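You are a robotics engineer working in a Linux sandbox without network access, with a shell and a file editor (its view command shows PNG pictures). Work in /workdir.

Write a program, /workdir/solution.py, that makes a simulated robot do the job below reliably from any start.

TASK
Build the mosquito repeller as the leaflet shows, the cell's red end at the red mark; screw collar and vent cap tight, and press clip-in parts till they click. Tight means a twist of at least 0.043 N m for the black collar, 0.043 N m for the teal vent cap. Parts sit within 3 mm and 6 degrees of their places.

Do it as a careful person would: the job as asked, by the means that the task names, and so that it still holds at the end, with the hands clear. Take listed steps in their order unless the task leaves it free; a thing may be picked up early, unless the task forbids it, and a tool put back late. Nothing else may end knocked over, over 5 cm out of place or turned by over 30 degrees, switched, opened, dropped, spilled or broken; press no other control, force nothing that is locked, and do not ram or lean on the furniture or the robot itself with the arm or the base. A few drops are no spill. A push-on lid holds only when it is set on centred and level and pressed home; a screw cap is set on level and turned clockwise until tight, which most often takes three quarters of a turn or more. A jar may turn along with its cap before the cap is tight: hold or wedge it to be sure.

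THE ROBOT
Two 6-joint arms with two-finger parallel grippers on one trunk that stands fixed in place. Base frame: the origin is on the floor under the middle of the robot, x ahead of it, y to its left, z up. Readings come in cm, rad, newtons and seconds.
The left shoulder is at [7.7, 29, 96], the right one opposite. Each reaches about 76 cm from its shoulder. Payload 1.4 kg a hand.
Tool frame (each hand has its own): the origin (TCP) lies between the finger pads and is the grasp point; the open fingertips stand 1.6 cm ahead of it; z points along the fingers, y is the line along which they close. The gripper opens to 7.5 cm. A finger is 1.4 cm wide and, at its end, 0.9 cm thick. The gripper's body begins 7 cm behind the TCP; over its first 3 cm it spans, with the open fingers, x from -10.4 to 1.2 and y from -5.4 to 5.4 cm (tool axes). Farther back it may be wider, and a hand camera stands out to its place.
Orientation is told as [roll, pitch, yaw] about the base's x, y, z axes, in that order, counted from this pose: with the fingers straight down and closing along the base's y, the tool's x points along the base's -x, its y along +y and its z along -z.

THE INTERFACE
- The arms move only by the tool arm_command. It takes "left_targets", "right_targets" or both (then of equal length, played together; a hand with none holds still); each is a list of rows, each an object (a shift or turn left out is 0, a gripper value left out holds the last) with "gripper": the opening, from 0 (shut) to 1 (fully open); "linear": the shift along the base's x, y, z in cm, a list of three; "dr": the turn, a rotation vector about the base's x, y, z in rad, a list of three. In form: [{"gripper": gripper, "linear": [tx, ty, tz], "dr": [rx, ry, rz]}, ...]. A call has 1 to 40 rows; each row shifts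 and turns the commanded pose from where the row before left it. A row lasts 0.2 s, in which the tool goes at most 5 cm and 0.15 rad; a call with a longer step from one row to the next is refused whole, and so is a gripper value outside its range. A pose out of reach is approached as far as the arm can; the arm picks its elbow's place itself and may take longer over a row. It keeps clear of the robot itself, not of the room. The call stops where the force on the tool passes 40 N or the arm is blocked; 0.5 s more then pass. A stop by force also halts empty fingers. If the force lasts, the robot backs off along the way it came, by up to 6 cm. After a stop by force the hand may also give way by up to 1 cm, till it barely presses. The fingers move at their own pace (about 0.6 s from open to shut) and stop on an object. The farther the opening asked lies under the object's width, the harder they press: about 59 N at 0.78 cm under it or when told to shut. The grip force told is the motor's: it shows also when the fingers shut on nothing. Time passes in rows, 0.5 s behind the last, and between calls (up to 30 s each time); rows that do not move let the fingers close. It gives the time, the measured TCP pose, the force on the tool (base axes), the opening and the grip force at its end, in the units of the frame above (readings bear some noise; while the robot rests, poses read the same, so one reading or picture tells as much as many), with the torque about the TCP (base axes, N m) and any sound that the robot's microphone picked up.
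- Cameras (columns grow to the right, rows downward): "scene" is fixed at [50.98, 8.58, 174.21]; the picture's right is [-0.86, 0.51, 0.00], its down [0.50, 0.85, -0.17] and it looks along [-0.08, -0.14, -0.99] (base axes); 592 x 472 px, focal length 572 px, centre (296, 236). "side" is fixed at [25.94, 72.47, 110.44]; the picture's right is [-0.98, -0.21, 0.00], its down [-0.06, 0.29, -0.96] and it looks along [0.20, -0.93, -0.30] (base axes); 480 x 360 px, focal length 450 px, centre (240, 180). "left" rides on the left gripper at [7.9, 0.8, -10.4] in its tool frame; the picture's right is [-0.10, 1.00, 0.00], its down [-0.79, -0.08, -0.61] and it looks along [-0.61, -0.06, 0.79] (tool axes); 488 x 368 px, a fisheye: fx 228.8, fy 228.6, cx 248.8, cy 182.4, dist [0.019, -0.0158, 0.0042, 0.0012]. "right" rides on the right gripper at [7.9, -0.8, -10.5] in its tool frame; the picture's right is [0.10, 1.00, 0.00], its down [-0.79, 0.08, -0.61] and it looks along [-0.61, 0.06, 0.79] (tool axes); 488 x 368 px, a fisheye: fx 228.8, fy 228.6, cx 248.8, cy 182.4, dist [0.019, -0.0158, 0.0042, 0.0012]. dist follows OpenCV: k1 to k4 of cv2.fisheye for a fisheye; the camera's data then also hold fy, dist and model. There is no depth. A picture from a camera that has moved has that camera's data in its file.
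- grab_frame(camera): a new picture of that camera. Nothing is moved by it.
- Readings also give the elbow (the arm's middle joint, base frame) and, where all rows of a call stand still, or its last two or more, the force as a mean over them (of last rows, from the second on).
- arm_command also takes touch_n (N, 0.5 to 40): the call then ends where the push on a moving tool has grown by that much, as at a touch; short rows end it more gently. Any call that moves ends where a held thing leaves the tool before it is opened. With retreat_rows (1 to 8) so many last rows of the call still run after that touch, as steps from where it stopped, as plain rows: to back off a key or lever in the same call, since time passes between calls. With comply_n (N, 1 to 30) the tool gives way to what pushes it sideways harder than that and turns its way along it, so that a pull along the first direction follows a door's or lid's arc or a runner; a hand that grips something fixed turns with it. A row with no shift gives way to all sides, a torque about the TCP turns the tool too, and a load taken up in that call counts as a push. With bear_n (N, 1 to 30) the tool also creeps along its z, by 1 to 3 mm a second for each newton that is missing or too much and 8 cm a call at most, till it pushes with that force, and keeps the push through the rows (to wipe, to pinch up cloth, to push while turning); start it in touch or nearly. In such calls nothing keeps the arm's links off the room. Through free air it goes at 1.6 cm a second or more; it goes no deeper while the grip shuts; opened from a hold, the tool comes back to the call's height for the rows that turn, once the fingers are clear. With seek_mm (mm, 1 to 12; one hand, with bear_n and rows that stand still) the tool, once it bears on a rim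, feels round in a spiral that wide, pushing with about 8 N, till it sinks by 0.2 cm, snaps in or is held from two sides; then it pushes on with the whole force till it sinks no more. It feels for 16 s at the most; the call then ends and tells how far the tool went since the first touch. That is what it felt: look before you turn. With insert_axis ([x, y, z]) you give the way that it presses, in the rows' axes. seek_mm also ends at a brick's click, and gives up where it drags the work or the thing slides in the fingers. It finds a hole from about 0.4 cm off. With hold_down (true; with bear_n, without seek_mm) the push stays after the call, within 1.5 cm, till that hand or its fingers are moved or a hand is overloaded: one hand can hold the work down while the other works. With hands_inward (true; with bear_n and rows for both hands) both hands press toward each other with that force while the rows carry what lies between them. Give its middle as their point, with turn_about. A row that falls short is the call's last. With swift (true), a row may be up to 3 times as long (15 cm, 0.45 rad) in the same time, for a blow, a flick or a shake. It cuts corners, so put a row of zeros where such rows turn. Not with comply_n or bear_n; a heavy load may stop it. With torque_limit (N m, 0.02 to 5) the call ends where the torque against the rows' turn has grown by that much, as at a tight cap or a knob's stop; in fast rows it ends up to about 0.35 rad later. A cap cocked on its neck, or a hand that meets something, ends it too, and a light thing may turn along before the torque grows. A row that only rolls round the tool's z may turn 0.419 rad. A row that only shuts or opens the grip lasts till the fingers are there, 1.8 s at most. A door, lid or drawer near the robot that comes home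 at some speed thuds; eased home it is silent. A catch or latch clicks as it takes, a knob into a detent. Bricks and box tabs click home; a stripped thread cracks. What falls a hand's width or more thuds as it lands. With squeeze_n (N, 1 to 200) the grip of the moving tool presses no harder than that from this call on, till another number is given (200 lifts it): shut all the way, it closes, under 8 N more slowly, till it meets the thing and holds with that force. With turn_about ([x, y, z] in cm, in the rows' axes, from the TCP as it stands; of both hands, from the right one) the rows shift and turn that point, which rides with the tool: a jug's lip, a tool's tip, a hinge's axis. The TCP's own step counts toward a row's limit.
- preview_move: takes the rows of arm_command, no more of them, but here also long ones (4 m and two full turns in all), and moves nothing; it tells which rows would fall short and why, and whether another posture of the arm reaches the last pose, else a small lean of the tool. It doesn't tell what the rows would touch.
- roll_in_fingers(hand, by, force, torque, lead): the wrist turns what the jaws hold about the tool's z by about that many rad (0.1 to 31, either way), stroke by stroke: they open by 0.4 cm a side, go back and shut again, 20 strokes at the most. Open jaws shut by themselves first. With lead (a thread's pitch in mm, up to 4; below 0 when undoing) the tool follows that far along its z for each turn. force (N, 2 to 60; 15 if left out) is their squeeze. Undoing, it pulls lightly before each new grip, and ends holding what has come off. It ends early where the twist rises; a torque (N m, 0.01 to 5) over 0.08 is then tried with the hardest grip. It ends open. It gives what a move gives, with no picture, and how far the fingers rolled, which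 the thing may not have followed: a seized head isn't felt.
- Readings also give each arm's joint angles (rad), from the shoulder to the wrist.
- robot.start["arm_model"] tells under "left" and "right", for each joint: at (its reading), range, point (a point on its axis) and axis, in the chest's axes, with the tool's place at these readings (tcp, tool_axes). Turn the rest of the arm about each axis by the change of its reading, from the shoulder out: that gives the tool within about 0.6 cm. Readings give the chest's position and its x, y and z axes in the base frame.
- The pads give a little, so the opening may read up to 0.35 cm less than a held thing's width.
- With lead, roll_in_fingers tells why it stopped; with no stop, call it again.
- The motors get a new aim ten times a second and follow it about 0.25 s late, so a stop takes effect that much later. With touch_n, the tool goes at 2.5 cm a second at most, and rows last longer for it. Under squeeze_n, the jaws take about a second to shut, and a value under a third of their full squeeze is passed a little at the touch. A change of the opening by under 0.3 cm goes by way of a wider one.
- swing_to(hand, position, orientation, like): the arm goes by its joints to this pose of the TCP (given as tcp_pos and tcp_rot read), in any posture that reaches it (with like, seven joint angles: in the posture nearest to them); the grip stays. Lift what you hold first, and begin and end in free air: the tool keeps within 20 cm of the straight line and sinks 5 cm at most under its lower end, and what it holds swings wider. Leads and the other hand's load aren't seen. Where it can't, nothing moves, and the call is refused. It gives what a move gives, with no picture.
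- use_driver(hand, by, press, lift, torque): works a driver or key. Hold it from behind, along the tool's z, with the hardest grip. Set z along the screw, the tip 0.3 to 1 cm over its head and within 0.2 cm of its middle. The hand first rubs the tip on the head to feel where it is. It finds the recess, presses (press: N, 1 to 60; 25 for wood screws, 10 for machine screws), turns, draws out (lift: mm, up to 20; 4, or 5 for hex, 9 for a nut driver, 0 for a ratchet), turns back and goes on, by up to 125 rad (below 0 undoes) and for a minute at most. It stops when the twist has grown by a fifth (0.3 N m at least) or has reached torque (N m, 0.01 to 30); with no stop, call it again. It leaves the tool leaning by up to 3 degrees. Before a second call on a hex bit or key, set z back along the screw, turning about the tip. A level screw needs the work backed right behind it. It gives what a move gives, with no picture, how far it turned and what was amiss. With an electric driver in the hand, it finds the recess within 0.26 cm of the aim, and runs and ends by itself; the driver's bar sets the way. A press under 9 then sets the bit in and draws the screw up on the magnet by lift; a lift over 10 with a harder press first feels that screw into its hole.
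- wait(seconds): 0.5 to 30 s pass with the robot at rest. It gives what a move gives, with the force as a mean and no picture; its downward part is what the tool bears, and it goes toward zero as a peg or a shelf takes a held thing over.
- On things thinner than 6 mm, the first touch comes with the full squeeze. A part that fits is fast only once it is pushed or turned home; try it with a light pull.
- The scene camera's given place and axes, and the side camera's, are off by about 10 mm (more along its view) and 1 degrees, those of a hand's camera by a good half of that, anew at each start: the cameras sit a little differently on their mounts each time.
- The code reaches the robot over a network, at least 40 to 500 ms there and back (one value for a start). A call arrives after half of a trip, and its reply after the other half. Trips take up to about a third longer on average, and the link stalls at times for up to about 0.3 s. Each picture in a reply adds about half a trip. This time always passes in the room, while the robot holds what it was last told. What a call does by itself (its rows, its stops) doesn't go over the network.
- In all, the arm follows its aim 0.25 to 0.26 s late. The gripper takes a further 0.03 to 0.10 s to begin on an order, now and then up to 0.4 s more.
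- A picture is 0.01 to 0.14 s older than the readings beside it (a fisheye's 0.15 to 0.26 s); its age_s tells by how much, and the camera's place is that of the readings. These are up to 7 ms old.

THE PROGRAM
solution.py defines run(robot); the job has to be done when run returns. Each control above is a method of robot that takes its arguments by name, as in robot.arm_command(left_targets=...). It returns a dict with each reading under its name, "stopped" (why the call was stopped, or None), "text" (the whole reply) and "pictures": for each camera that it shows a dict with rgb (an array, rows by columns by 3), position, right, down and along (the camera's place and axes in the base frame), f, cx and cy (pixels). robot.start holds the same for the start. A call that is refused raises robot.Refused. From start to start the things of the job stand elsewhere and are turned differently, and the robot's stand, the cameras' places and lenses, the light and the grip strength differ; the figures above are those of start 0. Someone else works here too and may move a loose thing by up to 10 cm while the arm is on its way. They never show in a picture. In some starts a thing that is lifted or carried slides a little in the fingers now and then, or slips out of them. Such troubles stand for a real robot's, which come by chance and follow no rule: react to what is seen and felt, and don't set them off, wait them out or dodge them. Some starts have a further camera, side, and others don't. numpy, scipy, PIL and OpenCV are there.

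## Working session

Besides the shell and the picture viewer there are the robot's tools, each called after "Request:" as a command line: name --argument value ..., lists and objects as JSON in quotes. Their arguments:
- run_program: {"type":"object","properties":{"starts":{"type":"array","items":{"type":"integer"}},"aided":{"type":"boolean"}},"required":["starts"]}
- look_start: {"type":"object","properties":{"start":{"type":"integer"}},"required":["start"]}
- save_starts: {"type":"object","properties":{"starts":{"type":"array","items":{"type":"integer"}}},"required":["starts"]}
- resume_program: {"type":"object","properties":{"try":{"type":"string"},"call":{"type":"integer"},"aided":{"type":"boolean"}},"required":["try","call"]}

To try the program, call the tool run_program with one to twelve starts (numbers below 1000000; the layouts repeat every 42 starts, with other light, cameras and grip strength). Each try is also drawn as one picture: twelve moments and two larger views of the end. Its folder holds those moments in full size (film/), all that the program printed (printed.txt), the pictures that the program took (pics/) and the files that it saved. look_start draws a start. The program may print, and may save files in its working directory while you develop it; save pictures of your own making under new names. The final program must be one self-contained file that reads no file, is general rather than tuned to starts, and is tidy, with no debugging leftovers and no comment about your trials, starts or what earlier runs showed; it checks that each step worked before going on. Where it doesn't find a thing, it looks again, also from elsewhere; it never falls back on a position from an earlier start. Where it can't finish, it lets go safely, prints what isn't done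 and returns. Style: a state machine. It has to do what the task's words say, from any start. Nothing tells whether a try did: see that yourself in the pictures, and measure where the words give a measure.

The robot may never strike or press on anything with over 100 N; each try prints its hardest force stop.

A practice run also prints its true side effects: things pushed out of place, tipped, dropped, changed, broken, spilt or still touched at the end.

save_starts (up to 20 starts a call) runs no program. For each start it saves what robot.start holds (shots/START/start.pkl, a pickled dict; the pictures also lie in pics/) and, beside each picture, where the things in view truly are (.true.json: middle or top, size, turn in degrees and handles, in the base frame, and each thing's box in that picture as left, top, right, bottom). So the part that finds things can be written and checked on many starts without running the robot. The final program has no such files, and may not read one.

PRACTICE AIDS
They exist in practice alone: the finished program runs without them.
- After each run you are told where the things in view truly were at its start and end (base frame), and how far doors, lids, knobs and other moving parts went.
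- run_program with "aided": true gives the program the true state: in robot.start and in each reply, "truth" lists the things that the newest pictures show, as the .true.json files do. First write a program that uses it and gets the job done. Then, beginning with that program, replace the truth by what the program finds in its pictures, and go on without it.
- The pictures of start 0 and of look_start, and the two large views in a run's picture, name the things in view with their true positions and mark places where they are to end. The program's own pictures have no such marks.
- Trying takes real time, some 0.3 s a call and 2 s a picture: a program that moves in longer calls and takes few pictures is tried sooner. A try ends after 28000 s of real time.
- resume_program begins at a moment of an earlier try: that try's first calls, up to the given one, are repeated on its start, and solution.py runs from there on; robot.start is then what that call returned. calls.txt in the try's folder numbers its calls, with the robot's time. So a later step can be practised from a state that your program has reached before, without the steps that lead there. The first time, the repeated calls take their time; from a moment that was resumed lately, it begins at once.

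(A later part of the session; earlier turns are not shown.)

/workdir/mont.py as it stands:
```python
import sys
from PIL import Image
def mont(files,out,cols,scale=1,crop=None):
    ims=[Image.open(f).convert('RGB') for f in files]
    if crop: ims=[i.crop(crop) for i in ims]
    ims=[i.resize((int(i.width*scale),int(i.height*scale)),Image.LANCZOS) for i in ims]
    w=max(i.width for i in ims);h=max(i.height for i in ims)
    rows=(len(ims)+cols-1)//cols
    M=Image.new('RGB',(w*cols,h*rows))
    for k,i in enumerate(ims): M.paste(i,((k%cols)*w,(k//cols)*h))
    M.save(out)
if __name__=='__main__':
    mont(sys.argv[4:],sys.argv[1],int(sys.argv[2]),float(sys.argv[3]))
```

```bash
cd /workdir; cat > tru.py <<'E'
import json,glob,os
def truth(s):
    d={}
    for f in glob.glob(f'shots/{s}/pics/*.true.json'):
        for t in json.load(open(f))['things']:
            d[t['name']]=t
    return d
E
python3 -c "
from tru import *
import collections
by=collections.defaultdict(list)
for s in range(48):
    for n,t in truth(s).items(): by[n].append((s,t))
for n,l in by.items():
    print('==',n,len(l))
    if n in ('weighted heater foot','grey parts pad','mosquito repeller leaflet','green heater cell','beige wick'):
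      for s,t in l: print(s,t['centre'],t['size'],t['yaw'],t['tilt'],t['foot_top_z'],{k:v for k,v in t.items() if k not in ('name','centre','size','yaw','tilt','foot_top_z','box')} or '')
"
```

```text
== weighted heater foot 48
0 [46.6, 21.5, 76.6] [15.2, 10.0, 3.2] -18.0 0 [75.0, 78.2] 
1 [34.1, 18.2, 76.6] [15.2, 10.0, 3.2] 111.0 0 [75.0, 78.2] 
2 [41.9, 23.6, 76.6] [15.2, 10.0, 3.2] -66.0 0 [75.0, 78.2] 
3 [56.0, 18.1, 76.6] [15.2, 10.0, 3.2] -162.0 0 [75.0, 78.2] 
4 [50.0, 11.3, 76.6] [15.2, 10.0, 3.2] -90.0 0 [75.0, 78.2] 
5 [41.3, 23.0, 76.6] [15.2, 10.0, 3.2] -173.0 0 [75.0, 78.2] 
6 [42.1, 10.3, 76.6] [15.2, 10.0, 3.2] -89.0 0 [75.0, 78.2] 
7 [40.6, 17.2, 76.6] [15.2, 10.0, 3.2] -179.0 0 [75.0, 78.2] 
8 [41.7, 28.5, 76.6] [15.2, 10.0, 3.2] 78.0 0 [75.0, 78.2] 
9 [37.1, 27.6, 76.6] [15.2, 10.0, 3.2] 157.0 0 [75.0, 78.2] 
10 [46.9, 10.2, 76.6] [15.2, 10.0, 3.2] 7.0 0 [75.0, 78.2] 
11 [42.5, 18.4, 76.6] [15.2, 10.0, 3.2] -100.0 0 [75.0, 78.2] 
12 [40.7, 11.5, 76.6] [15.2, 10.0, 3.2] -97.0 0 [75.0, 78.2] 
13 [36.0, 21.3, 76.6] [15.2, 10.0, 3.2] -91.0 0 [75.0, 78.2] 
14 [50.1, 14.0, 76.6] [15.2, 10.0, 3.2] 22.0 0 [75.0, 78.2] 
15 [48.6, 23.9, 76.6] [15.2, 10.0, 3.2] 2.0 0 [75.0, 78.2] 
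16 [43.4, 11.0, 76.6] [15.2, 10.0, 3.2] -91.0 0 [75.0, 78.2] 
17 [53.7, 16.1, 76.6] [15.2, 10.0, 3.2] -84.0 0 [75.0, 78.2] 
18 [45.6, 13.0, 76.6] [15.2, 10.0, 3.2] -12.0 0 [75.0, 78.2] 
19 [33.3, 14.6, 76.6] [15.2, 10.0, 3.2] -133.0 0 [75.0, 78.2] 
20 [34.3, 14.5, 76.6] [15.2, 10.0, 3.2] 23.0 0 [75.0, 78.2] 
21 [39.0, 17.8, 76.6] [15.2, 10.0, 3.2] 10.0 0 [75.0, 78.2] 
22 [47.3, 24.7, 76.6] [15.2, 10.0, 3.2] -118.0 0 [75.0, 78.2] 
23 [44.0, 10.0, 76.6] [15.2, 10.0, 3.2] -90.0 0 [75.0, 78.2] 
24 [44.0, 20.0, 76.6] [15.2, 10.0, 3.2] -90.0 0 [75.0, 78.2] 
25 [51.9, 21.4, 76.6] [15.2, 10.0, 3.2] -98.0 0 [75.0, 78.2] 
26 [43.1, 14.6, 76.6] [15.2, 10.0, 3.2] -122.0 0 [75.0, 78.2] 
27 [48.9, 6.3, 76.6] [15.2, 10.0, 3.2] -97.0 0 [75.0, 78.2] 
28 [51.1, 18.1, 76.6] [15.2, 10.0, 3.2] 119.0 0 [75.0, 78.2] 
29 [48.3, 5.6, 76.6] [15.2, 10.0, 3.2] -93.0 0 [75.0, 78.2] 
30 [39.0, 20.0, 76.6] [15.2, 10.0, 3.2] -90.0 0 [75.0, 78.2] 
31 [34.5, 25.3, 76.6] [15.2, 10.0, 3.2] -99.0 0 [75.0, 78.2] 
32 [46.5, 6.4, 76.6] [15.2, 10.0, 3.2] 70.0 0 [75.0, 78.2] 
33 [45.8, 13.8, 76.6] [15.2, 10.0, 3.2] 151.0 0 [75.0, 78.2] 
34 [27.3, 19.3, 76.6] [15.2, 10.0, 3.2] -150.0 0 [75.0, 78.2] 
35 [41.5, 8.8, 76.6] [15.2, 10.0, 3.2] -65.0 0 [75.0, 78.2] 
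36 [34.4, 18.7, 76.6] [15.2, 10.0, 3.2] 85.0 0 [75.0, 78.2] 
37 [46.4, 14.0, 76.6] [15.2, 10.0, 3.2] 89.0 0 [75.0, 78.2] 
38 [51.8, 17.7, 76.6] [15.2, 10.0, 3.2] -174.0 0 [75.0, 78.2] 
39 [41.4, 11.3, 76.6] [15.2, 10.0, 3.2] -97.0 0 [75.0, 78.2] 
40 [49.0, 10.0, 76.6] [15.2, 10.0, 3.2] -90.0 0 [75.0, 78.2] 
41 [32.9, 20.3, 76.6] [15.2, 10.0, 3.2] 91.0 0 [75.0, 78.2] 
42 [46.6, 21.5, 76.6] [15.2, 10.0, 3.2] -18.0 0 [75.0, 78.2] 
43 [34.1, 18.2, 76.6] [15.2, 10.0, 3.2] 111.0 0 [75.0, 78.2] 
44 [41.9, 23.5, 76.6] [15.2, 10.0, 3.2] -66.0 0 [75.0, 78.2] 
45 [56.0, 18.1, 76.6] [15.2, 10.0, 3.2] -162.0 0 [75.0, 78.2] 
46 [50.0, 11.3, 76.6] [15.2, 10.0, 3.2] -90.0 0 [75.0, 78.2] 
47 [41.3, 23.0, 76.6] [15.2, 10.0, 3.2] -173.0 0 [75.0, 78.2] 
== green heater cell 48
0 [54.8, -18.5, 77.1] [1.8, 1.8, 6.5] -90.0 90 [76.2, 78.0] 
1 [44.8, -23.5, 77.1] [1.8, 1.8, 6.5] -90.0 90 [76.2, 78.0] 
2 [44.8, -18.5, 77.1] [1.8, 1.8, 6.5] -90.0 90 [76.2, 78.0] 
3 [59.8, -23.5, 77.1] [1.8, 1.8, 6.5] -90.0 90 [76.2, 78.0] 
4 [54.8, -28.5, 77.1] [1.8, 1.8, 6.5] -90.0 90 [76.2, 78.0] 
5 [49.8, -18.5, 77.1] [1.8, 1.8, 6.5] -90.0 90 [76.2, 78.0] 
6 [44.8, -28.5, 77.1] [1.8, 1.8, 6.5] -90.0 90 [76.2, 78.0] 
7 [49.8, -23.5, 77.1] [1.8, 1.8, 6.5] -90.0 90 [76.2, 78.0] 
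8 [44.8, -13.5, 77.1] [1.8, 1.8, 6.5] -90.0 90 [76.2, 78.0] 
9 [49.8, -13.5, 77.1] [1.8, 1.8, 6.5] -90.0 90 [76.2, 78.0] 
10 [54.8, -23.5, 77.1] [1.8, 1.8, 6.5] -90.0 90 [76.2, 78.0] 
11 [44.8, -18.5, 77.1] [1.8, 1.8, 6.5] -90.0 90 [76.2, 78.0] 
12 [49.8, -28.5, 77.1] [1.8, 1.8, 6.5] -90.0 90 [76.2, 78.0] 
13 [49.8, -18.5, 77.1] [1.8, 1.8, 6.5] -90.0 90 [76.2, 78.0] 
14 [54.8, -23.5, 77.1] [1.8, 1.8, 6.5] -90.0 90 [76.2, 78.0] 
15 [54.8, -18.5, 77.1] [1.8, 1.8, 6.5] -90.0 90 [76.2, 78.0] 
16 [49.8, -28.5, 77.1] [1.8, 1.8, 6.5] -90.0 90 [76.2, 78.0] 
17 [54.8, -23.5, 77.1] [1.8, 1.8, 6.5] -90.0 90 [76.2, 78.0] 
18 [49.8, -28.5, 77.1] [1.8, 1.8, 6.5] -90.0 90 [76.2, 78.0] 
19 [39.8, -23.5, 77.1] [1.8, 1.8, 6.5] -90.0 90 [76.2, 78.0] 
20 [44.8, -23.5, 77.1] [1.8, 1.8, 6.5] -90.0 90 [76.2, 78.0] 
21 [49.8, -18.5, 77.1] [1.8, 1.8, 6.5] -90.0 90 [76.2, 78.0] 
22 [49.8, -18.5, 77.1] [1.8, 1.8, 6.5] -90.0 90 [76.2, 78.0] 
23 [49.8, -28.5, 77.1] [1.8, 1.8, 6.5] -90.0 90 [76.2, 78.0] 
24 [49.8, -18.5, 77.1] [1.8, 1.8, 6.5] -90.0 90 [76.2, 78.0] 
25 [54.8, -18.5, 77.1] [1.8, 1.8, 6.5] -90.0 90 [76.2, 78.0] 
26 [49.8, -23.5, 77.1] [1.8, 1.8, 6.5] -90.0 90 [76.2, 78.0] 
27 [54.8, -33.5, 77.1] [1.8, 1.8, 6.5] -90.0 90 [76.2, 78.0] 
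28 [59.8, -23.5, 77.1] [1.8, 1.8, 6.5] -90.0 90 [76.2, 78.0] 
29 [54.8, -33.5, 77.1] [1.8, 1.8, 6.5] -90.0 90 [76.2, 78.0] 
30 [44.8, -18.5, 77.1] [1.8, 1.8, 6.5] -90.0 90 [76.2, 78.0] 
31 [39.8, -13.5, 77.1] [1.8, 1.8, 6.5] -90.0 90 [76.2, 78.0] 
32 [54.8, -33.5, 77.1] [1.8, 1.8, 6.5] -90.0 90 [76.2, 78.0] 
33 [54.8, -28.5, 77.1] [1.8, 1.8, 6.5] -90.0 90 [76.2, 78.0] 
34 [39.8, -18.5, 77.1] [1.8, 1.8, 6.5] -90.0 90 [76.2, 78.0] 
35 [49.8, -28.5, 77.1] [1.8, 1.8, 6.5] -90.0 90 [76.2, 78.0] 
36 [39.8, -23.5, 77.1] [1.8, 1.8, 6.5] -90.0 90 [76.2, 78.0] 
37 [49.8, -28.5, 77.1] [1.8, 1.8, 6.5] -90.0 90 [76.2, 78.0] 
38 [54.8, -18.5, 77.1] [1.8, 1.8, 6.5] -90.0 90 [76.2, 78.0] 
39 [44.8, -28.5, 77.1] [1.8, 1.8, 6.5] -90.0 90 [76.2, 78.0] 
40 [54.8, -28.5, 77.1] [1.8, 1.8, 6.5] -90.0 90 [76.2, 78.0] 
41 [44.8, -18.5, 77.1] [1.8, 1.8, 6.5] -90.0 90 [76.2, 78.0] 
42 [54.8, -18.5, 77.1] [1.8, 1.8, 6.5] -90.0 90 [76.2, 78.0] 
43 [44.8, -23.5, 77.1] [1.8, 1.8, 6.5] -90.0 90 [76.2, 78.0] 
44 [44.8, -18.5, 77.1] [1.8, 1.8, 6.5] -90.0 90 [76.2, 78.0] 
45 [59.8, -23.5, 77.1] [1.8, 1.8, 6.5] -90.0 90 [76.2, 78.0] 
46 [54.8, -28.5, 77.1] [1.8, 1.8, 6.5] -90.0 90 [76.2, 78.0] 
47 [49.8, -18.5, 77.1] [1.8, 1.8, 6.5] -90.0 90 [76.2, 78.0] 
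== amber refill 48
== beige wick 48
0 [56.0, -12.0, 79.4] [0.7, 0.7, 8.5] -90.0 0 [75.2, 83.7] 
1 [46.0, -17.0, 79.4] [0.7, 0.7, 8.5] -90.0 0 [75.2, 83.7] 
2 [46.0, -12.0, 79.4] [0.7, 0.7, 8.5] -90.0 0 [75.2, 83.7] 
3 [61.0, -17.0, 79.4] [0.7, 0.7, 8.5] -90.0 0 [75.2, 83.7] 
4 [56.0, -22.0, 79.4] [0.7, 0.7, 8.5] -90.0 0 [75.2, 83.7] 
5 [51.0, -12.0, 79.4] [0.7, 0.7, 8.5] -90.0 0 [75.2, 83.7] 
6 [46.0, -22.0, 79.4] [0.7, 0.7, 8.5] -90.0 0 [75.2, 83.7] 
7 [51.0, -17.0, 79.4] [0.7, 0.7, 8.5] -90.0 0 [75.2, 83.7] 
8 [46.0, -7.0, 79.4] [0.7, 0.7, 8.5] -90.0 0 [75.2, 83.7] 
9 [51.0, -7.0, 79.4] [0.7, 0.7, 8.5] -90.0 0 [75.2, 83.7] 
10 [56.0, -17.0, 79.4] [0.7, 0.7, 8.5] -90.0 0 [75.2, 83.7] 
11 [46.0, -12.0, 79.4] [0.7, 0.7, 8.5] -90.0 0 [75.2, 83.7] 
12 [51.0, -22.0, 79.4] [0.7, 0.7, 8.5] -90.0 0 [75.2, 83.7] 
13 [51.0, -12.0, 79.4] [0.7, 0.7, 8.5] -90.0 0 [75.2, 83.7] 
14 [56.0, -17.0, 79.4] [0.7, 0.7, 8.5] -90.0 0 [75.2, 83.7] 
15 [56.0, -12.0, 79.4] [0.7, 0.7, 8.5] -90.0 0 [75.2, 83.7] 
16 [51.0, -22.0, 79.4] [0.7, 0.7, 8.5] -90.0 0 [75.2, 83.7] 
17 [56.0, -17.0, 79.4] [0.7, 0.7, 8.5] -90.0 0 [75.2, 83.7] 
18 [51.0, -22.0, 79.4] [0.7, 0.7, 8.5] -90.0 0 [75.2, 83.7] 
19 [41.0, -17.0, 79.4] [0.7, 0.7, 8.5] -90.0 0 [75.2, 83.7] 
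20 [46.0, -17.0, 79.4] [0.7, 0.7, 8.5] -90.0 0 [75.2, 83.7] 
21 [51.0, -12.0, 79.4] [0.7, 0.7, 8.5] -90.0 0 [75.2, 83.7] 
22 [51.0, -12.0, 79.4] [0.7, 0.7, 8.5] -90.0 0 [75.2, 83.7] 
23 [51.0, -22.0, 79.4] [0.7, 0.7, 8.5] -90.0 0 [75.2, 83.7] 
24 [51.0, -12.0, 79.4] [0.7, 0.7, 8.5] -90.0 0 [75.2, 83.7] 
25 [56.0, -12.0, 79.4] [0.7, 0.7, 8.5] -90.0 0 [75.2, 83.7] 
26 [51.0, -17.0, 79.4] [0.7, 0.7, 8.5] -90.0 0 [75.2, 83.7] 
27 [56.0, -27.0, 79.4] [0.7, 0.7, 8.5] -90.0 0 [75.2, 83.7] 
28 [61.0, -17.0, 79.4] [0.7, 0.7, 8.5] -90.0 0 [75.2, 83.7] 
29 [56.0, -27.0, 79.4] [0.7, 0.7, 8.5] -90.0 0 [75.2, 83.7] 
30 [46.0, -12.0, 79.4] [0.7, 0.7, 8.5] -90.0 0 [75.2, 83.7] 
31 [41.0, -7.0, 79.4] [0.7, 0.7, 8.5] -90.0 0 [75.2, 83.7] 
32 [56.0, -27.0, 79.4] [0.7, 0.7, 8.5] -90.0 0 [75.2, 83.7] 
33 [56.0, -22.0, 79.4] [0.7, 0.7, 8.5] -90.0 0 [75.2, 83.7] 
34 [41.0, -12.0, 79.4] [0.7, 0.7, 8.5] -90.0 0 [75.2, 83.7] 
35 [51.0, -22.0, 79.4] [0.7, 0.7, 8.5] -90.0 0 [75.2, 83.7] 
36 [41.0, -17.0, 79.4] [0.7, 0.7, 8.5] -90.0 0 [75.2, 83.7] 
37 [51.0, -22.0, 79.4] [0.7, 0.7, 8.5] -90.0 0 [75.2, 83.7] 
38 [56.0, -12.0, 79.4] [0.7, 0.7, 8.5] -90.0 0 [75.2, 83.7] 
39 [46.0, -22.0, 79.4] [0.7, 0.7, 8.5] -90.0 0 [75.2, 83.7] 
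40 [56.0, -22.0, 79.4] [0.7, 0.7, 8.5] -90.0 0 [75.2, 83.7] 
41 [46.0, -12.0, 79.4] [0.7, 0.7, 8.5] -90.0 0 [75.2, 83.7] 
42 [56.0, -12.0, 79.4] [0.7, 0.7, 8.5] -90.0 0 [75.2, 83.7] 
43 [46.0, -17.0, 79.4] [0.7, 0.7, 8.5] -90.0 0 [75.2, 83.7] 
44 [46.0, -12.0, 79.4] [0.7, 0.7, 8.5] -90.0 0 [75.2, 83.7] 
45 [61.0, -17.0, 79.4] [0.7, 0.7, 8.5] -90.0 0 [75.2, 83.7] 
46 [56.0, -22.0, 79.4] [0.7, 0.7, 8.5] -90.0 0 [75.2, 83.7] 
47 [51.0, -12.0, 79.4] [0.7, 0.7, 8.5] -90.0 0 [75.2, 83.7] 
== teal cell cover 48
== white wick holder 48
== black collar 48
== white heater shell 48
== brown heating ring 48
== teal vent cap 48
== orange button cap 48
== green lamp lens 48
== grey parts pad 48
0 [48.8, -7.5, 75.7] [29.0, 22.4, 1.4] -90.0 0 [75.0, 76.4] 
1 [38.8, -12.5, 75.7] [29.0, 22.4, 1.4] -90.0 0 [75.0, 76.4] 
2 [38.8, -7.5, 75.7] [29.0, 22.4, 1.4] -90.0 0 [75.0, 76.4] 
3 [53.8, -12.5, 75.7] [29.0, 22.4, 1.4] -90.0 0 [75.0, 76.4] 
4 [48.8, -17.5, 75.7] [29.0, 22.4, 1.4] -90.0 0 [75.0, 76.4] 
5 [43.8, -7.5, 75.7] [29.0, 22.4, 1.4] -90.0 0 [75.0, 76.4] 
6 [38.8, -17.5, 75.7] [29.0, 22.4, 1.4] -90.0 0 [75.0, 76.4] 
7 [43.8, -12.5, 75.7] [29.0, 22.4, 1.4] -90.0 0 [75.0, 76.4] 
8 [38.8, -2.5, 75.7] [29.0, 22.4, 1.4] -90.0 0 [75.0, 76.4] 
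9 [43.8, -2.5, 75.7] [29.0, 22.4, 1.4] -90.0 0 [75.0, 76.4] 
10 [48.8, -12.5, 75.7] [29.0, 22.4, 1.4] -90.0 0 [75.0, 76.4] 
11 [38.8, -7.5, 75.7] [29.0, 22.4, 1.4] -90.0 0 [75.0, 76.4] 
12 [43.8, -17.5, 75.7] [29.0, 22.4, 1.4] -90.0 0 [75.0, 76.4] 
13 [43.8, -7.5, 75.7] [29.0, 22.4, 1.4] -90.0 0 [75.0, 76.4] 
14 [48.8, -12.5, 75.7] [29.0, 22.4, 1.4] -90.0 0 [75.0, 76.4] 
15 [48.8, -7.5, 75.7] [29.0, 22.4, 1.4] -90.0 0 [75.0, 76.4] 
16 [43.8, -17.5, 75.7] [29.0, 22.4, 1.4] -90.0 0 [75.0, 76.4] 
17 [48.8, -12.5, 75.7] [29.0, 22.4, 1.4] -90.0 0 [75.0, 76.4] 
18 [43.8, -17.5, 75.7] [29.0, 22.4, 1.4] -90.0 0 [75.0, 76.4] 
19 [33.8, -12.5, 75.7] [29.0, 22.4, 1.4] -90.0 0 [75.0, 76.4] 
20 [38.8, -12.5, 75.7] [29.0, 22.4, 1.4] -90.0 0 [75.0, 76.4] 
21 [43.8, -7.5, 75.7] [29.0, 22.4, 1.4] -90.0 0 [75.0, 76.4] 
22 [43.8, -7.5, 75.7] [29.0, 22.4, 1.4] -90.0 0 [75.0, 76.4] 
23 [43.8, -17.5, 75.7] [29.0, 22.4, 1.4] -90.0 0 [75.0, 76.4] 
24 [43.8, -7.5, 75.7] [29.0, 22.4, 1.4] -90.0 0 [75.0, 76.4] 
25 [48.8, -7.5, 75.7] [29.0, 22.4, 1.4] -90.0 0 [75.0, 76.4] 
26 [43.8, -12.5, 75.7] [29.0, 22.4, 1.4] -90.0 0 [75.0, 76.4] 
27 [48.8, -22.5, 75.7] [29.0, 22.4, 1.4] -90.0 0 [75.0, 76.4] 
28 [53.8, -12.5, 75.7] [29.0, 22.4, 1.4] -90.0 0 [75.0, 76.4] 
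29 [48.8, -22.5, 75.7] [29.0, 22.4, 1.4] -90.0 0 [75.0, 76.4] 
30 [38.8, -7.5, 75.7] [29.0, 22.4, 1.4] -90.0 0 [75.0, 76.4] 
31 [33.8, -2.5, 75.7] [29.0, 22.4, 1.4] -90.0 0 [75.0, 76.4] 
32 [48.8, -22.5, 75.7] [29.0, 22.4, 1.4] -90.0 0 [75.0, 76.4] 
33 [48.8, -17.5, 75.7] [29.0, 22.4, 1.4] -90.0 0 [75.0, 76.4] 
34 [33.8, -7.5, 75.7] [29.0, 22.4, 1.4] -90.0 0 [75.0, 76.4] 
35 [43.8, -17.5, 75.7] [29.0, 22.4, 1.4] -90.0 0 [75.0, 76.4] 
36 [33.8, -12.5, 75.7] [29.0, 22.4, 1.4] -90.0 0 [75.0, 76.4] 
37 [43.8, -17.5, 75.7] [29.0, 22.4, 1.4] -90.0 0 [75.0, 76.4] 
38 [48.8, -7.5, 75.7] [29.0, 22.4, 1.4] -90.0 0 [75.0, 76.4] 
39 [38.8, -17.5, 75.7] [29.0, 22.4, 1.4] -90.0 0 [75.0, 76.4] 
40 [48.8, -17.5, 75.7] [29.0, 22.4, 1.4] -90.0 0 [75.0, 76.4] 
41 [38.8, -7.5, 75.7] [29.0, 22.4, 1.4] -90.0 0 [75.0, 76.4] 
42 [48.8, -7.5, 75.7] [29.0, 22.4, 1.4] -90.0 0 [75.0, 76.4] 
43 [38.8, -12.5, 75.7] [29.0, 22.4, 1.4] -90.0 0 [75.0, 76.4] 
44 [38.8, -7.5, 75.7] [29.0, 22.4, 1.4] -90.0 0 [75.0, 76.4] 
45 [53.8, -12.5, 75.7] [29.0, 22.4, 1.4] -90.0 0 [75.0, 76.4] 
46 [48.8, -17.5, 75.7] [29.0, 22.4, 1.4] -90.0 0 [75.0, 76.4] 
47 [43.8, -7.5, 75.7] [29.0, 22.4, 1.4] -90.0 0 [75.0, 76.4] 
== mosquito repeller leaflet 37
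0 [71.5, 2.0, 88.3] [42.0, 19.3, 26.5] -90.0 0 [75.0, 101.5] 
1 [61.5, -3.0, 88.3] [42.0, 19.3, 26.5] -90.0 0 [75.0, 101.5] 
2 [61.5, 2.0, 88.3] [42.0, 19.3, 26.5] -90.0 0 [75.0, 101.5] 
4 [71.5, -8.0, 88.3] [42.0, 19.3, 26.5] -90.0 0 [75.0, 101.5] 
5 [66.5, 2.0, 88.3] [42.0, 19.3, 26.5] -90.0 0 [75.0, 101.5] 
6 [61.5, -8.0, 88.3] [42.0, 19.3, 26.5] -90.0 0 [75.0, 101.5] 
7 [66.5, -3.0, 88.3] [42.0, 19.3, 26.5] -90.0 0 [75.0, 101.5] 
8 [61.5, 7.0, 88.3] [42.0, 19.3, 26.5] -90.0 0 [75.0, 101.5] 
9 [66.5, 7.0, 88.3] [42.0, 19.3, 26.5] -90.0 0 [75.0, 101.5] 
11 [61.5, 2.0, 88.3] [42.0, 19.3, 26.5] -90.0 0 [75.0, 101.5] 
12 [66.5, -8.0, 88.3] [42.0, 19.3, 26.5] -90.0 0 [75.0, 101.5] 
13 [66.5, 2.0, 88.3] [42.0, 19.3, 26.5] -90.0 0 [75.0, 101.5] 
15 [71.5, 2.0, 88.3] [42.0, 19.3, 26.5] -90.0 0 [75.0, 101.5] 
17 [71.5, -3.0, 88.3] [42.0, 19.3, 26.5] -90.0 0 [75.0, 101.5] 
18 [66.5, -8.0, 88.3] [42.0, 19.3, 26.5] -90.0 0 [75.0, 101.5] 
19 [56.5, -3.0, 88.3] [42.0, 19.3, 26.5] -90.0 0 [75.0, 101.5] 
20 [61.5, -3.0, 88.3] [42.0, 19.3, 26.5] -90.0 0 [75.0, 101.5] 
21 [66.5, 2.0, 88.3] [42.0, 19.3, 26.5] -90.0 0 [75.0, 101.5] 
22 [66.5, 2.0, 88.3] [42.0, 19.3, 26.5] -90.0 0 [75.0, 101.5] 
23 [66.5, -8.0, 88.3] [42.0, 19.3, 26.5] -90.0 0 [75.0, 101.5] 
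24 [66.5, 2.0, 88.3] [42.0, 19.3, 26.5] -90.0 0 [75.0, 101.5] 
25 [71.5, 2.0, 88.3] [42.0, 19.3, 26.5] -90.0 0 [75.0, 101.5] 
26 [66.5, -3.0, 88.3] [42.0, 19.3, 26.5] -90.0 0 [75.0, 101.5] 
27 [71.5, -13.0, 88.3] [42.0, 19.3, 26.5] -90.0 0 [75.0, 101.5] 
29 [71.5, -13.0, 88.3] [42.0, 19.3, 26.5] -90.0 0 [75.0, 101.5] 
30 [61.5, 2.0, 88.3] [42.0, 19.3, 26.5] -90.0 0 [75.0, 101.5] 
31 [56.5, 7.0, 88.3] [42.0, 19.3, 26.5] -90.0 0 [75.0, 101.5] 
32 [71.5, -13.0, 88.3] [42.0, 19.3, 26.5] -90.0 0 [75.0, 101.5] 
34 [56.5, 2.0, 88.3] [42.0, 19.3, 26.5] -90.0 0 [75.0, 101.5] 
35 [66.5, -8.0, 88.3] [42.0, 19.3, 26.5] -90.0 0 [75.0, 101.5] 
36 [56.5, -3.0, 88.3] [42.0, 19.3, 26.5] -90.0 0 [75.0, 101.5] 
38 [71.5, 2.0, 88.3] [42.0, 19.3, 26.5] -90.0 0 [75.0, 101.5] 
39 [61.5, -8.0, 88.3] [42.0, 19.3, 26.5] -90.0 0 [75.0, 101.5] 
41 [61.5, 2.0, 88.3] [42.0, 19.3, 26.5] -90.0 0 [75.0, 101.5] 
43 [61.5, -3.0, 88.3] [42.0, 19.3, 26.5] -90.0 0 [75.0, 101.5] 
44 [61.5, 2.0, 88.3] [42.0, 19.3, 26.5] -90.0 0 [75.0, 101.5] 
47 [66.5, 2.0, 88.3] [42.0, 19.3, 26.5] -90.0 0 [75.0, 101.5] 
```

```bash
cd /workdir; python3 -c "
from tru import *
import numpy as np
names=['weighted heater foot','amber refill','teal cell cover','white wick holder','black collar','white heater shell','brown heating ring','teal vent cap','orange button cap','green lamp lens']
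for n in names:
    print('==',n)
    out=[]
    for s in range(42):
        T=truth(s);p=T['grey parts pad']['centre'];t=T[n];c=t['centre']
        out.append('%d:(%.0f,%.0f) z%.1f y%d%s'%(s,c[0]-p[0],c[1]-p[1],t['foot_top_z'][0],t['yaw'],' TILT%d'%t['tilt'] if t['tilt'] else ''))
    print(' | '.join(out))
    print({tuple(truth(s)[n]['size']) for s in range(42)})
import os
print([s for s in range(48) if not os.path.exists(f'shots/{s}/pics/000_side.png')])
"
```

```text
== weighted heater foot
0:(-2,29) z75.0 y-18 | 1:(-5,31) z75.0 y111 | 2:(3,31) z75.0 y-66 | 3:(2,31) z75.0 y-162 | 4:(1,29) z75.0 y-90 | 5:(-2,30) z75.0 y-173 | 6:(3,28) z75.0 y-89 | 7:(-3,30) z75.0 y-179 | 8:(3,31) z75.0 y78 | 9:(-7,30) z75.0 y157 | 10:(-2,23) z75.0 y7 | 11:(4,26) z75.0 y-100 | 12:(-3,29) z75.0 y-97 | 13:(-8,29) z75.0 y-91 | 14:(1,26) z75.0 y22 | 15:(-0,31) z75.0 y2 | 16:(-0,28) z75.0 y-91 | 17:(5,29) z75.0 y-84 | 18:(2,30) z75.0 y-12 | 19:(-0,27) z75.0 y-133 | 20:(-4,27) z75.0 y23 | 21:(-5,25) z75.0 y10 | 22:(4,32) z75.0 y-118 | 23:(0,28) z75.0 y-90 | 24:(0,28) z75.0 y-90 | 25:(3,29) z75.0 y-98 | 26:(-1,27) z75.0 y-122 | 27:(0,29) z75.0 y-97 | 28:(-3,31) z75.0 y119 | 29:(-0,28) z75.0 y-93 | 30:(0,28) z75.0 y-90 | 31:(1,28) z75.0 y-99 | 32:(-2,29) z75.0 y70 | 33:(-3,31) z75.0 y151 | 34:(-6,27) z75.0 y-150 | 35:(-2,26) z75.0 y-65 | 36:(1,31) z75.0 y85 | 37:(3,32) z75.0 y89 | 38:(3,25) z75.0 y-174 | 39:(3,29) z75.0 y-97 | 40:(0,28) z75.0 y-90 | 41:(-6,28) z75.0 y91
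{(15.2, 10.0, 3.2)}
== amber refill
0:(9,2) z76.4 y25 | 1:(-11,17) z75.0 y-18 | 2:(7,2) z76.4 y-90 | 3:(5,3) z76.4 y-167 | 4:(-6,9) z76.4 y118 | 5:(1,21) z75.0 y-1 TILT90 | 6:(2,2) z76.4 y-20 | 7:(0,9) z76.4 y-65 | 8:(-9,20) z75.0 y-171 | 9:(6,29) z75.0 y-17 | 10:(6,3) z76.4 y65 | 11:(-11,12) z76.4 y-44 | 12:(-4,6) z76.4 y13 | 13:(3,18) z75.0 y112 TILT90 | 14:(5,2) z76.4 y-12 | 15:(-2,20) z75.0 y-155 TILT90 | 16:(-10,23) z75.0 y131 | 17:(-8,29) z75.0 y61 | 18:(-10,21) z75.0 y169 | 19:(5,2) z76.4 y135 | 20:(7,2) z76.4 y-90 | 21:(-10,9) z76.4 y-142 | 22:(4,3) z76.4 y86 | 23:(7,2) z76.4 y-90 | 24:(10,25) z75.0 y179 | 25:(-7,7) z76.4 y-91 | 26:(7,2) z76.4 y-90 | 27:(-8,14) z76.4 y120 | 28:(7,2) z76.4 y-90 | 29:(9,26) z75.0 y-90 | 30:(7,14) z76.4 y89 | 31:(9,14) z76.4 y-138 | 32:(10,17) z75.0 y-95 | 33:(7,2) z76.4 y-90 | 34:(7,2) z76.4 y-90 | 35:(6,3) z76.4 y-104 | 36:(7,2) z76.4 y-90 | 37:(-2,20) z75.0 y32 TILT90 | 38:(7,2) z76.4 y-90 | 39:(-10,17) z75.0 y29 | 40:(-6,2) z76.4 y-155 | 41:(-1,11) z76.4 y-67
{(3.6, 3.0, 5.4)}
== teal cell cover
0:(8,-21) z75.0 y-107 | 1:(-2,-21) z75.0 y108 | 2:(-6,-11) z75.9 y-90 | 3:(2,-23) z75.0 y133 | 4:(0,-22) z75.0 y-1 | 5:(-11,-13) z74.6 y17 TILT35 | 6:(-6,-21) z75.0 y80 | 7:(-12,-14) z74.8 y-52 TILT12 | 8:(-0,-23) z75.0 y30 | 9:(-6,-11) z75.9 y-90 | 10:(-1,-20) z75.0 y-16 | 11:(3,-20) z75.0 y114 | 12:(-6,-11) z75.9 y-90 | 13:(-7,-21) z75.0 y-115 | 14:(-6,-11) z75.9 y-90 | 15:(-6,-11) z75.9 y-90 | 16:(-6,-11) z75.9 y-90 | 17:(2,-23) z75.0 y14 | 18:(8,-19) z75.0 y-72 | 19:(-7,-20) z75.0 y-96 | 20:(-0,-20) z75.0 y165 | 21:(-4,-22) z75.0 y119 | 22:(-7,-23) z75.0 y11 | 23:(8,-24) z75.0 y80 | 24:(-11,-18) z75.0 y-88 TILT180 | 25:(-5,-23) z75.0 y69 | 26:(-6,-11) z75.9 y-90 | 27:(-9,-16) z74.6 y-133 TILT35 | 28:(-1,-23) z75.0 y113 | 29:(-2,-19)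 z74.9 y-14 TILT6 | 30:(0,-23) z75.0 y-36 | 31:(2,-21) z75.0 y-155 | 32:(-7,-23) z75.0 y37 | 33:(8,-20) z75.0 y115 | 34:(-12,-17) z74.6 y-178 TILT42 | 35:(-6,-11) z75.9 y-90 | 36:(-5,-11) z75.9 y-90 | 37:(-6,-11) z75.9 y-90 | 38:(-6,-11) z75.9 y-90 | 39:(3,-19) z75.0 y66 | 40:(1,-18) z74.6 y-132 TILT37 | 41:(-6,-11) z75.9 y-90
{(2.7, 8.8, 1.9)}
== white wick holder
0:(1,18) z75.0 y132 | 1:(10,22) z75.0 y-8 | 2:(-13,8) z74.8 y94 TILT68 | 3:(-10,23) z75.0 y30 | 4:(9,24) z75.0 y-56 | 5:(-8,10) z75.8 y-90 | 6:(2,16) z75.0 y-166 | 7:(-9,16) z75.0 y39 | 8:(8,17) z75.0 y144 | 9:(9,21) z75.0 y158 | 10:(-8,10) z75.8 y-90 | 11:(-10,21) z75.0 y178 | 12:(-9,16) z75.0 y-163 | 13:(-8,10) z75.8 y-90 | 14:(-13,9) z74.7 y-87 TILT90 | 15:(-8,10) z75.8 y-90 | 16:(10,22) z75.0 y2 | 17:(-12,23) z75.0 y26 | 18:(-7,16) z74.5 y134 TILT68 | 19:(-7,10) z75.8 y-90 | 20:(9,18) z75.0 y43 | 21:(-5,17) z75.0 y112 | 22:(-11,31) z75.0 y-11 | 23:(-0,17) z75.0 y-119 | 24:(-11,16) z75.0 y-64 | 25:(-11,25) z75.0 y77 | 26:(-8,10) z75.8 y-90 | 27:(-1,18) z75.0 y64 | 28:(-7,18) z75.0 y151 | 29:(-1,17) z75.0 y51 | 30:(8,20) z75.0 y-97 | 31:(10,26) z75.0 y-124 | 32:(5,17) z75.0 y35 | 33:(9,25) z75.0 y110 | 34:(-7,10) z75.8 y-90 | 35:(-8,10) z75.8 y-90 | 36:(-4,18) z75.0 y-21 | 37:(-8,10) z75.8 y-90 | 38:(1,16) z75.0 y169 | 39:(-7,30) z75.0 y176 | 40:(8,27) z75.0 y85 | 41:(-5,17) z75.0 y-75
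{(1.7, 1.6, 1.4)}
== black collar
0:(-2,-11) z76.4 y67 | 1:(-8,-1) z76.4 y90 | 2:(-6,-18) z75.0 y96 | 3:(-3,-6) z76.4 y158 | 4:(-4,-4) z76.4 y-11 | 5:(9,-18) z74.6 y-178 TILT90 | 6:(8,-17) z75.0 y7 | 7:(2,-21) z75.0 y-179 | 8:(-11,-19) z75.0 y53 | 9:(-8,-18) z75.0 y172 | 10:(-8,-3) z76.4 y47 | 11:(-8,-19) z75.0 y33 | 12:(7,-18) z75.0 y52 | 13:(7,-18) z75.0 y-115 | 14:(-2,-17) z75.0 y-108 | 15:(-7,-20) z75.0 y126 | 16:(5,-20) z75.0 y178 | 17:(-7,-3) z76.4 y50 | 18:(-8,-10) z76.4 y-132 | 19:(0,-14) z76.4 y-93 | 20:(-10,-9) z76.4 y-146 | 21:(-14,-10) z74.5 y87 TILT90 | 22:(10,-18) z75.0 y-177 | 23:(-2,-17) z75.0 y-70 | 24:(-5,-19) z75.0 y82 | 25:(3,-3) z76.4 y158 | 26:(-4,-6) z76.4 y-161 | 27:(3,-16) z75.0 y-179 | 28:(-3,-3) z76.4 y24 | 29:(-9,-11) z76.4 y171 | 30:(-9,-4) z76.4 y157 | 31:(-5,-17) z75.0 y-64 | 32:(-14,-3) z74.6 y-77 TILT90 | 33:(-1,-19) z75.0 y33 | 34:(-2,-3) z76.4 y44 | 35:(3,-16) z74.9 y-85 TILT34 | 36:(-5,-6) z76.4 y62 | 37:(9,-16) z75.0 y24 | 38:(5,-17) z75.0 y-130 | 39:(10,-16) z75.0 y4 | 40:(-15,-8) z74.5 y-99 TILT90 | 41:(5,-20) z75.0 y93
{(2.7, 2.6, 2.2)}
== white heater shell
0:(7,10) z76.4 y-90 | 1:(8,3) z76.4 y-165 | 2:(8,9) z76.4 y-124 | 3:(7,14) z76.4 y-141 | 4:(6,9) z76.4 y-101 | 5:(8,18) z75.0 y-167 | 6:(-9,10) z76.4 y34 | 7:(-7,3) z76.4 y-161 | 8:(-8,10) z76.4 y-137 | 9:(6,6) z76.4 y-156 | 10:(7,10) z76.4 y-90 | 11:(-8,27) z75.0 y-24 | 12:(7,10) z76.4 y-90 | 13:(4,26) z75.0 y-54 | 14:(7,10) z76.4 y-90 | 15:(8,3) z76.4 y66 | 16:(8,11) z76.4 y163 | 17:(-8,12) z76.4 y86 | 18:(1,8) z76.4 y-176 | 19:(7,10) z76.4 y-90 | 20:(7,10) z76.4 y-90 | 21:(8,26) z75.0 y-88 | 22:(7,10) z76.4 y-90 | 23:(8,16) z75.0 y35 TILT22 | 24:(-10,24) z75.0 y-148 | 25:(11,20) z75.0 y180 TILT90 | 26:(7,10) z76.4 y-90 | 27:(-11,22) z75.0 y-175 | 28:(8,14) z76.4 y-24 | 29:(6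,12) z76.4 y-97 | 30:(-10,25) z75.0 y-141 | 31:(-9,13) z76.4 y-18 | 32:(7,4) z76.4 y113 | 33:(7,10) z76.4 y-90 | 34:(7,10) z76.4 y-90 | 35:(7,10) z76.4 y-90 | 36:(7,10) z76.4 y-90 | 37:(-2,8) z76.4 y-5 | 38:(-10,5) z76.4 y-149 | 39:(7,10) z76.4 y-90 | 40:(7,10) z76.4 y-90 | 41:(6,11) z76.4 y-179
{(5.6, 5.0, 7.4)}
== brown heating ring
0:(0,2) z76.0 y-90 | 1:(0,2) z76.0 y-90 | 2:(-8,31) z75.0 y-168 | 3:(0,2) z76.0 y-90 | 4:(9,17) z75.0 y-170 | 5:(0,2) z76.0 y-90 | 6:(-8,26) z75.0 y-9 | 7:(8,17) z75.0 y163 | 8:(0,2) z76.0 y-90 | 9:(-9,16) z74.3 y-149 TILT33 | 10:(10,25) z75.0 y103 | 11:(0,2) z76.0 y-90 | 12:(9,16) z75.0 y119 | 13:(-8,18) z75.0 y1 | 14:(0,2) z76.0 y-90 | 15:(0,2) z76.0 y-90 | 16:(0,2) z76.0 y-90 | 17:(0,2) z76.0 y-90 | 18:(0,2) z76.0 y-90 | 19:(-13,3) z75.0 y-93 TILT90 | 20:(0,2) z76.0 y-90 | 21:(-1,16) z75.0 y71 | 22:(4,17) z75.0 y167 | 23:(9,28) z75.0 y134 | 24:(0,2) z76.0 y-90 | 25:(-2,16) z75.0 y-63 | 26:(-13,2) z75.0 y-90 TILT90 | 27:(0,2) z76.0 y-90 | 28:(0,2) z76.0 y-90 | 29:(0,2) z76.0 y-90 | 30:(0,2) z76.0 y-90 | 31:(-10,28) z75.0 y-135 | 32:(0,2) z76.0 y-90 | 33:(7,16) z75.0 y125 | 34:(9,20) z75.0 y-116 | 35:(0,2) z76.0 y-90 | 36:(0,2) z76.0 y-90 | 37:(0,2) z76.0 y-90 | 38:(0,2) z76.0 y-90 | 39:(10,17) z75.0 y-80 | 40:(-5,16) z75.0 y168 | 41:(6,25) z75.0 y-135
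{(2.9, 2.8, 2.2)}
== teal vent cap
0:(-8,6) z76.4 y28 | 1:(-2,12) z76.4 y-147 | 2:(-4,16) z75.0 y0 TILT24 | 3:(-3,17) z75.0 y-25 | 4:(-2,16) z74.9 y7 TILT22 | 5:(-11,2) z76.4 y-121 | 6:(9,16) z74.8 y168 TILT28 | 7:(1,4) z76.4 y1 | 8:(7,4) z76.4 y31 | 9:(-1,16) z74.6 y-30 TILT26 | 10:(-0,10) z76.4 y-90 | 11:(-3,13) z76.4 y88 | 12:(-2,14) z76.4 y-79 | 13:(6,8) z76.4 y-80 | 14:(-0,10) z76.4 y-90 | 15:(-10,2) z76.4 y141 | 16:(-7,14) z76.4 y-79 | 17:(6,2) z76.4 y117 | 18:(2,18) z75.0 y-97 | 19:(-2,4) z76.4 y92 | 20:(-0,10) z76.4 y-90 | 21:(0,7) z76.4 y73 | 22:(-3,13) z76.4 y79 | 23:(-10,19) z75.0 y103 | 24:(0,16) z74.7 y-118 TILT24 | 25:(4,7) z76.4 y161 | 26:(-2,6) z76.4 y-164 | 27:(6,12) z76.4 y4 | 28:(-7,11) z76.4 y-134 | 29:(-10,20) z75.0 y74 | 30:(-7,10) z76.4 y94 | 31:(2,6) z76.4 y-157 | 32:(-12,3) z74.5 y132 TILT30 | 33:(-7,8) z76.4 y-152 | 34:(-0,10) z76.4 y-90 | 35:(-0,10) z76.4 y-90 | 36:(-7,4) z76.4 y-64 | 37:(-10,20) z75.0 y-104 | 38:(-0,10) z76.4 y-90 | 39:(-0,6) z76.4 y2 | 40:(-10,27) z75.0 y-25 | 41:(7,18) z75.0 y-90
{(5.0, 4.8, 2.4)}
== orange button cap
0:(10,22) z75.0 y92 | 1:(4,18) z75.0 y127 | 2:(-9,26) z75.0 y86 | 3:(-8,2) z75.8 y-90 | 4:(-8,2) z75.8 y-90 | 5:(-7,18) z75.0 y-87 | 6:(-9,18) z75.0 y150 | 7:(9,31) z75.0 y32 | 8:(-7,2) z75.8 y-90 | 9:(5,18) z75.0 y-21 TILT180 | 10:(-8,2) z75.8 y-90 | 11:(2,17) z74.5 y-5 TILT64 | 12:(7,25) z75.0 y-106 | 13:(-8,2) z75.8 y-90 | 14:(-8,2) z75.8 y-90 | 15:(-7,17) z74.6 y3 TILT90 | 16:(-8,2) z75.8 y-90 | 17:(-8,2) z75.8 y-90 | 18:(10,20) z75.0 y144 | 19:(-7,2) z75.8 y-90 | 20:(-7,2) z75.8 y-90 | 21:(-8,2) z75.8 y-90 | 22:(-8,2) z75.8 y-90 | 23:(-8,31) z75.0 y129 | 24:(-8,2) z75.8 y-90 | 25:(-7,25) z75.0 y-105 | 26:(-8,2) z75.8 y-90 | 27:(10,21) z75.0 y-18 | 28:(-8,2) z75.8 y-90 | 29:(8,20) z75.0 y-179 | 30:(1,17) z75.0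 y-171 | 31:(-9,20) z75.0 y-76 | 32:(-4,19) z75.0 y128 TILT180 | 33:(-8,2) z75.8 y-90 | 34:(-7,2) z75.8 y-90 | 35:(-8,2) z75.8 y-90 | 36:(0,20) z75.0 y-165 | 37:(-4,16) z75.0 y-168 | 38:(-8,20) z75.0 y-10 | 39:(-7,2) z75.8 y-90 | 40:(3,17) z75.0 y110 | 41:(-7,2) z75.8 y-90
{(1.8, 1.8, 1.6)}
== green lamp lens
0:(-6,-21) z75.0 y-176 | 1:(8,-18) z75.0 y176 | 2:(-1,-21) z75.0 y55 | 3:(-13,-11) z74.6 y-90 TILT68 | 4:(-12,-2) z75.0 y-133 | 5:(-6,-20) z75.0 y-171 | 6:(3,-21) z75.0 y-65 | 7:(5,-15) z75.0 y-26 | 8:(-7,-15) z75.7 y114 TILT5 | 9:(-5,-22) z75.0 y120 | 10:(-9,-23) z75.0 y32 | 11:(-4,-18) z75.0 y-175 | 12:(-9,-17) z75.0 y101 | 13:(-12,-3) z75.0 y163 | 14:(-8,-19) z75.0 y98 | 15:(-7,-18) z75.0 y-149 TILT180 | 16:(-11,-20) z75.0 y-32 | 17:(-7,-22) z75.0 y84 | 18:(1,-22) z75.0 y-26 | 19:(2,-23) z75.0 y160 | 20:(8,-21) z75.0 y-80 | 21:(6,-16) z75.0 y32 | 22:(2,-21) z75.0 y10 | 23:(-12,-18) z75.0 y-64 | 24:(6,-20) z75.0 y161 | 25:(-12,-9) z75.6 y-134 TILT7 | 26:(-9,-15) z75.0 y85 | 27:(-12,-4) z75.0 y145 | 28:(-8,-4) z75.8 y-90 | 29:(10,-21) z75.0 y-6 | 30:(-10,-15) z75.0 y150 | 31:(-15,-12) z75.0 y167 TILT180 | 32:(-13,-12) z74.9 y89 TILT90 | 33:(-12,-2) z75.0 y132 | 34:(0,-20) z75.0 y-12 | 35:(-7,-21) z75.0 y-67 | 36:(0,-18) z75.0 y-73 | 37:(0,-19) z75.0 y75 | 38:(-0,-23) z75.0 y127 | 39:(-12,-1) z75.0 y-148 | 40:(9,-23) z75.0 y-160 | 41:(0,-23) z75.0 y-2
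{(1.3, 1.3, 1.6)}
[]
```

Request:
look_start --start 4

```text
clock: 0.0
left_tcp_pos: [31.81, 10.86, 97.19]
left_tcp_rot: [0.004, -0.011, -0.005]
left_ft_force: [0.5, 0.0, 0.6]
left_ft_torque: [0.0, -0.02, 0.0]
left_gripper_width: 7.49
left_grasp_force: 0.0
left_joint angles: [0.569, 0.323, 0.0, 1.478, 1.333, 1.58, 0.564]
left_elbow: [14.82, 24.77, 121.1]
right_tcp_pos: [32.9, -21.61, 97.19]
right_tcp_rot: [0.012, 0.0, 0.002]
right_ft_force: [-0.5, -0.7, -0.3]
right_ft_torque: [0.04, 0.02, -0.01]
right_gripper_width: 7.51
right_grasp_force: 0.1
right_joint angles: [0.257, 0.195, 0.0, 1.642, 1.3, 1.559, 0.255]
right_elbow: [12.94, -28.07, 122.03]
chest position: [0.01, -0.0, 95.99]
chest axes: [[1.0, -0.0002, 0.0], [0.0002, 1.0, 0.0], [0.0, 0.0, 1.0]]
pictures: runs/004_start4/pics/000_scene.png, runs/004_start4/pics/000_right.png, runs/004_start4/pics/000_left.png, runs/004_start4/pics/000_side.png
```

```bash
cd /workdir; python3 mont.py v/a.png 2 1.7 runs/004_start4/pics/000_scene.png shots/4/pics/000_scene.png; python3 mont.py v/b.png 3 1.25 shots/{1,2,3,4,5,6,7,8,9}/pics/000_side.png
```

```text
(no output)
```

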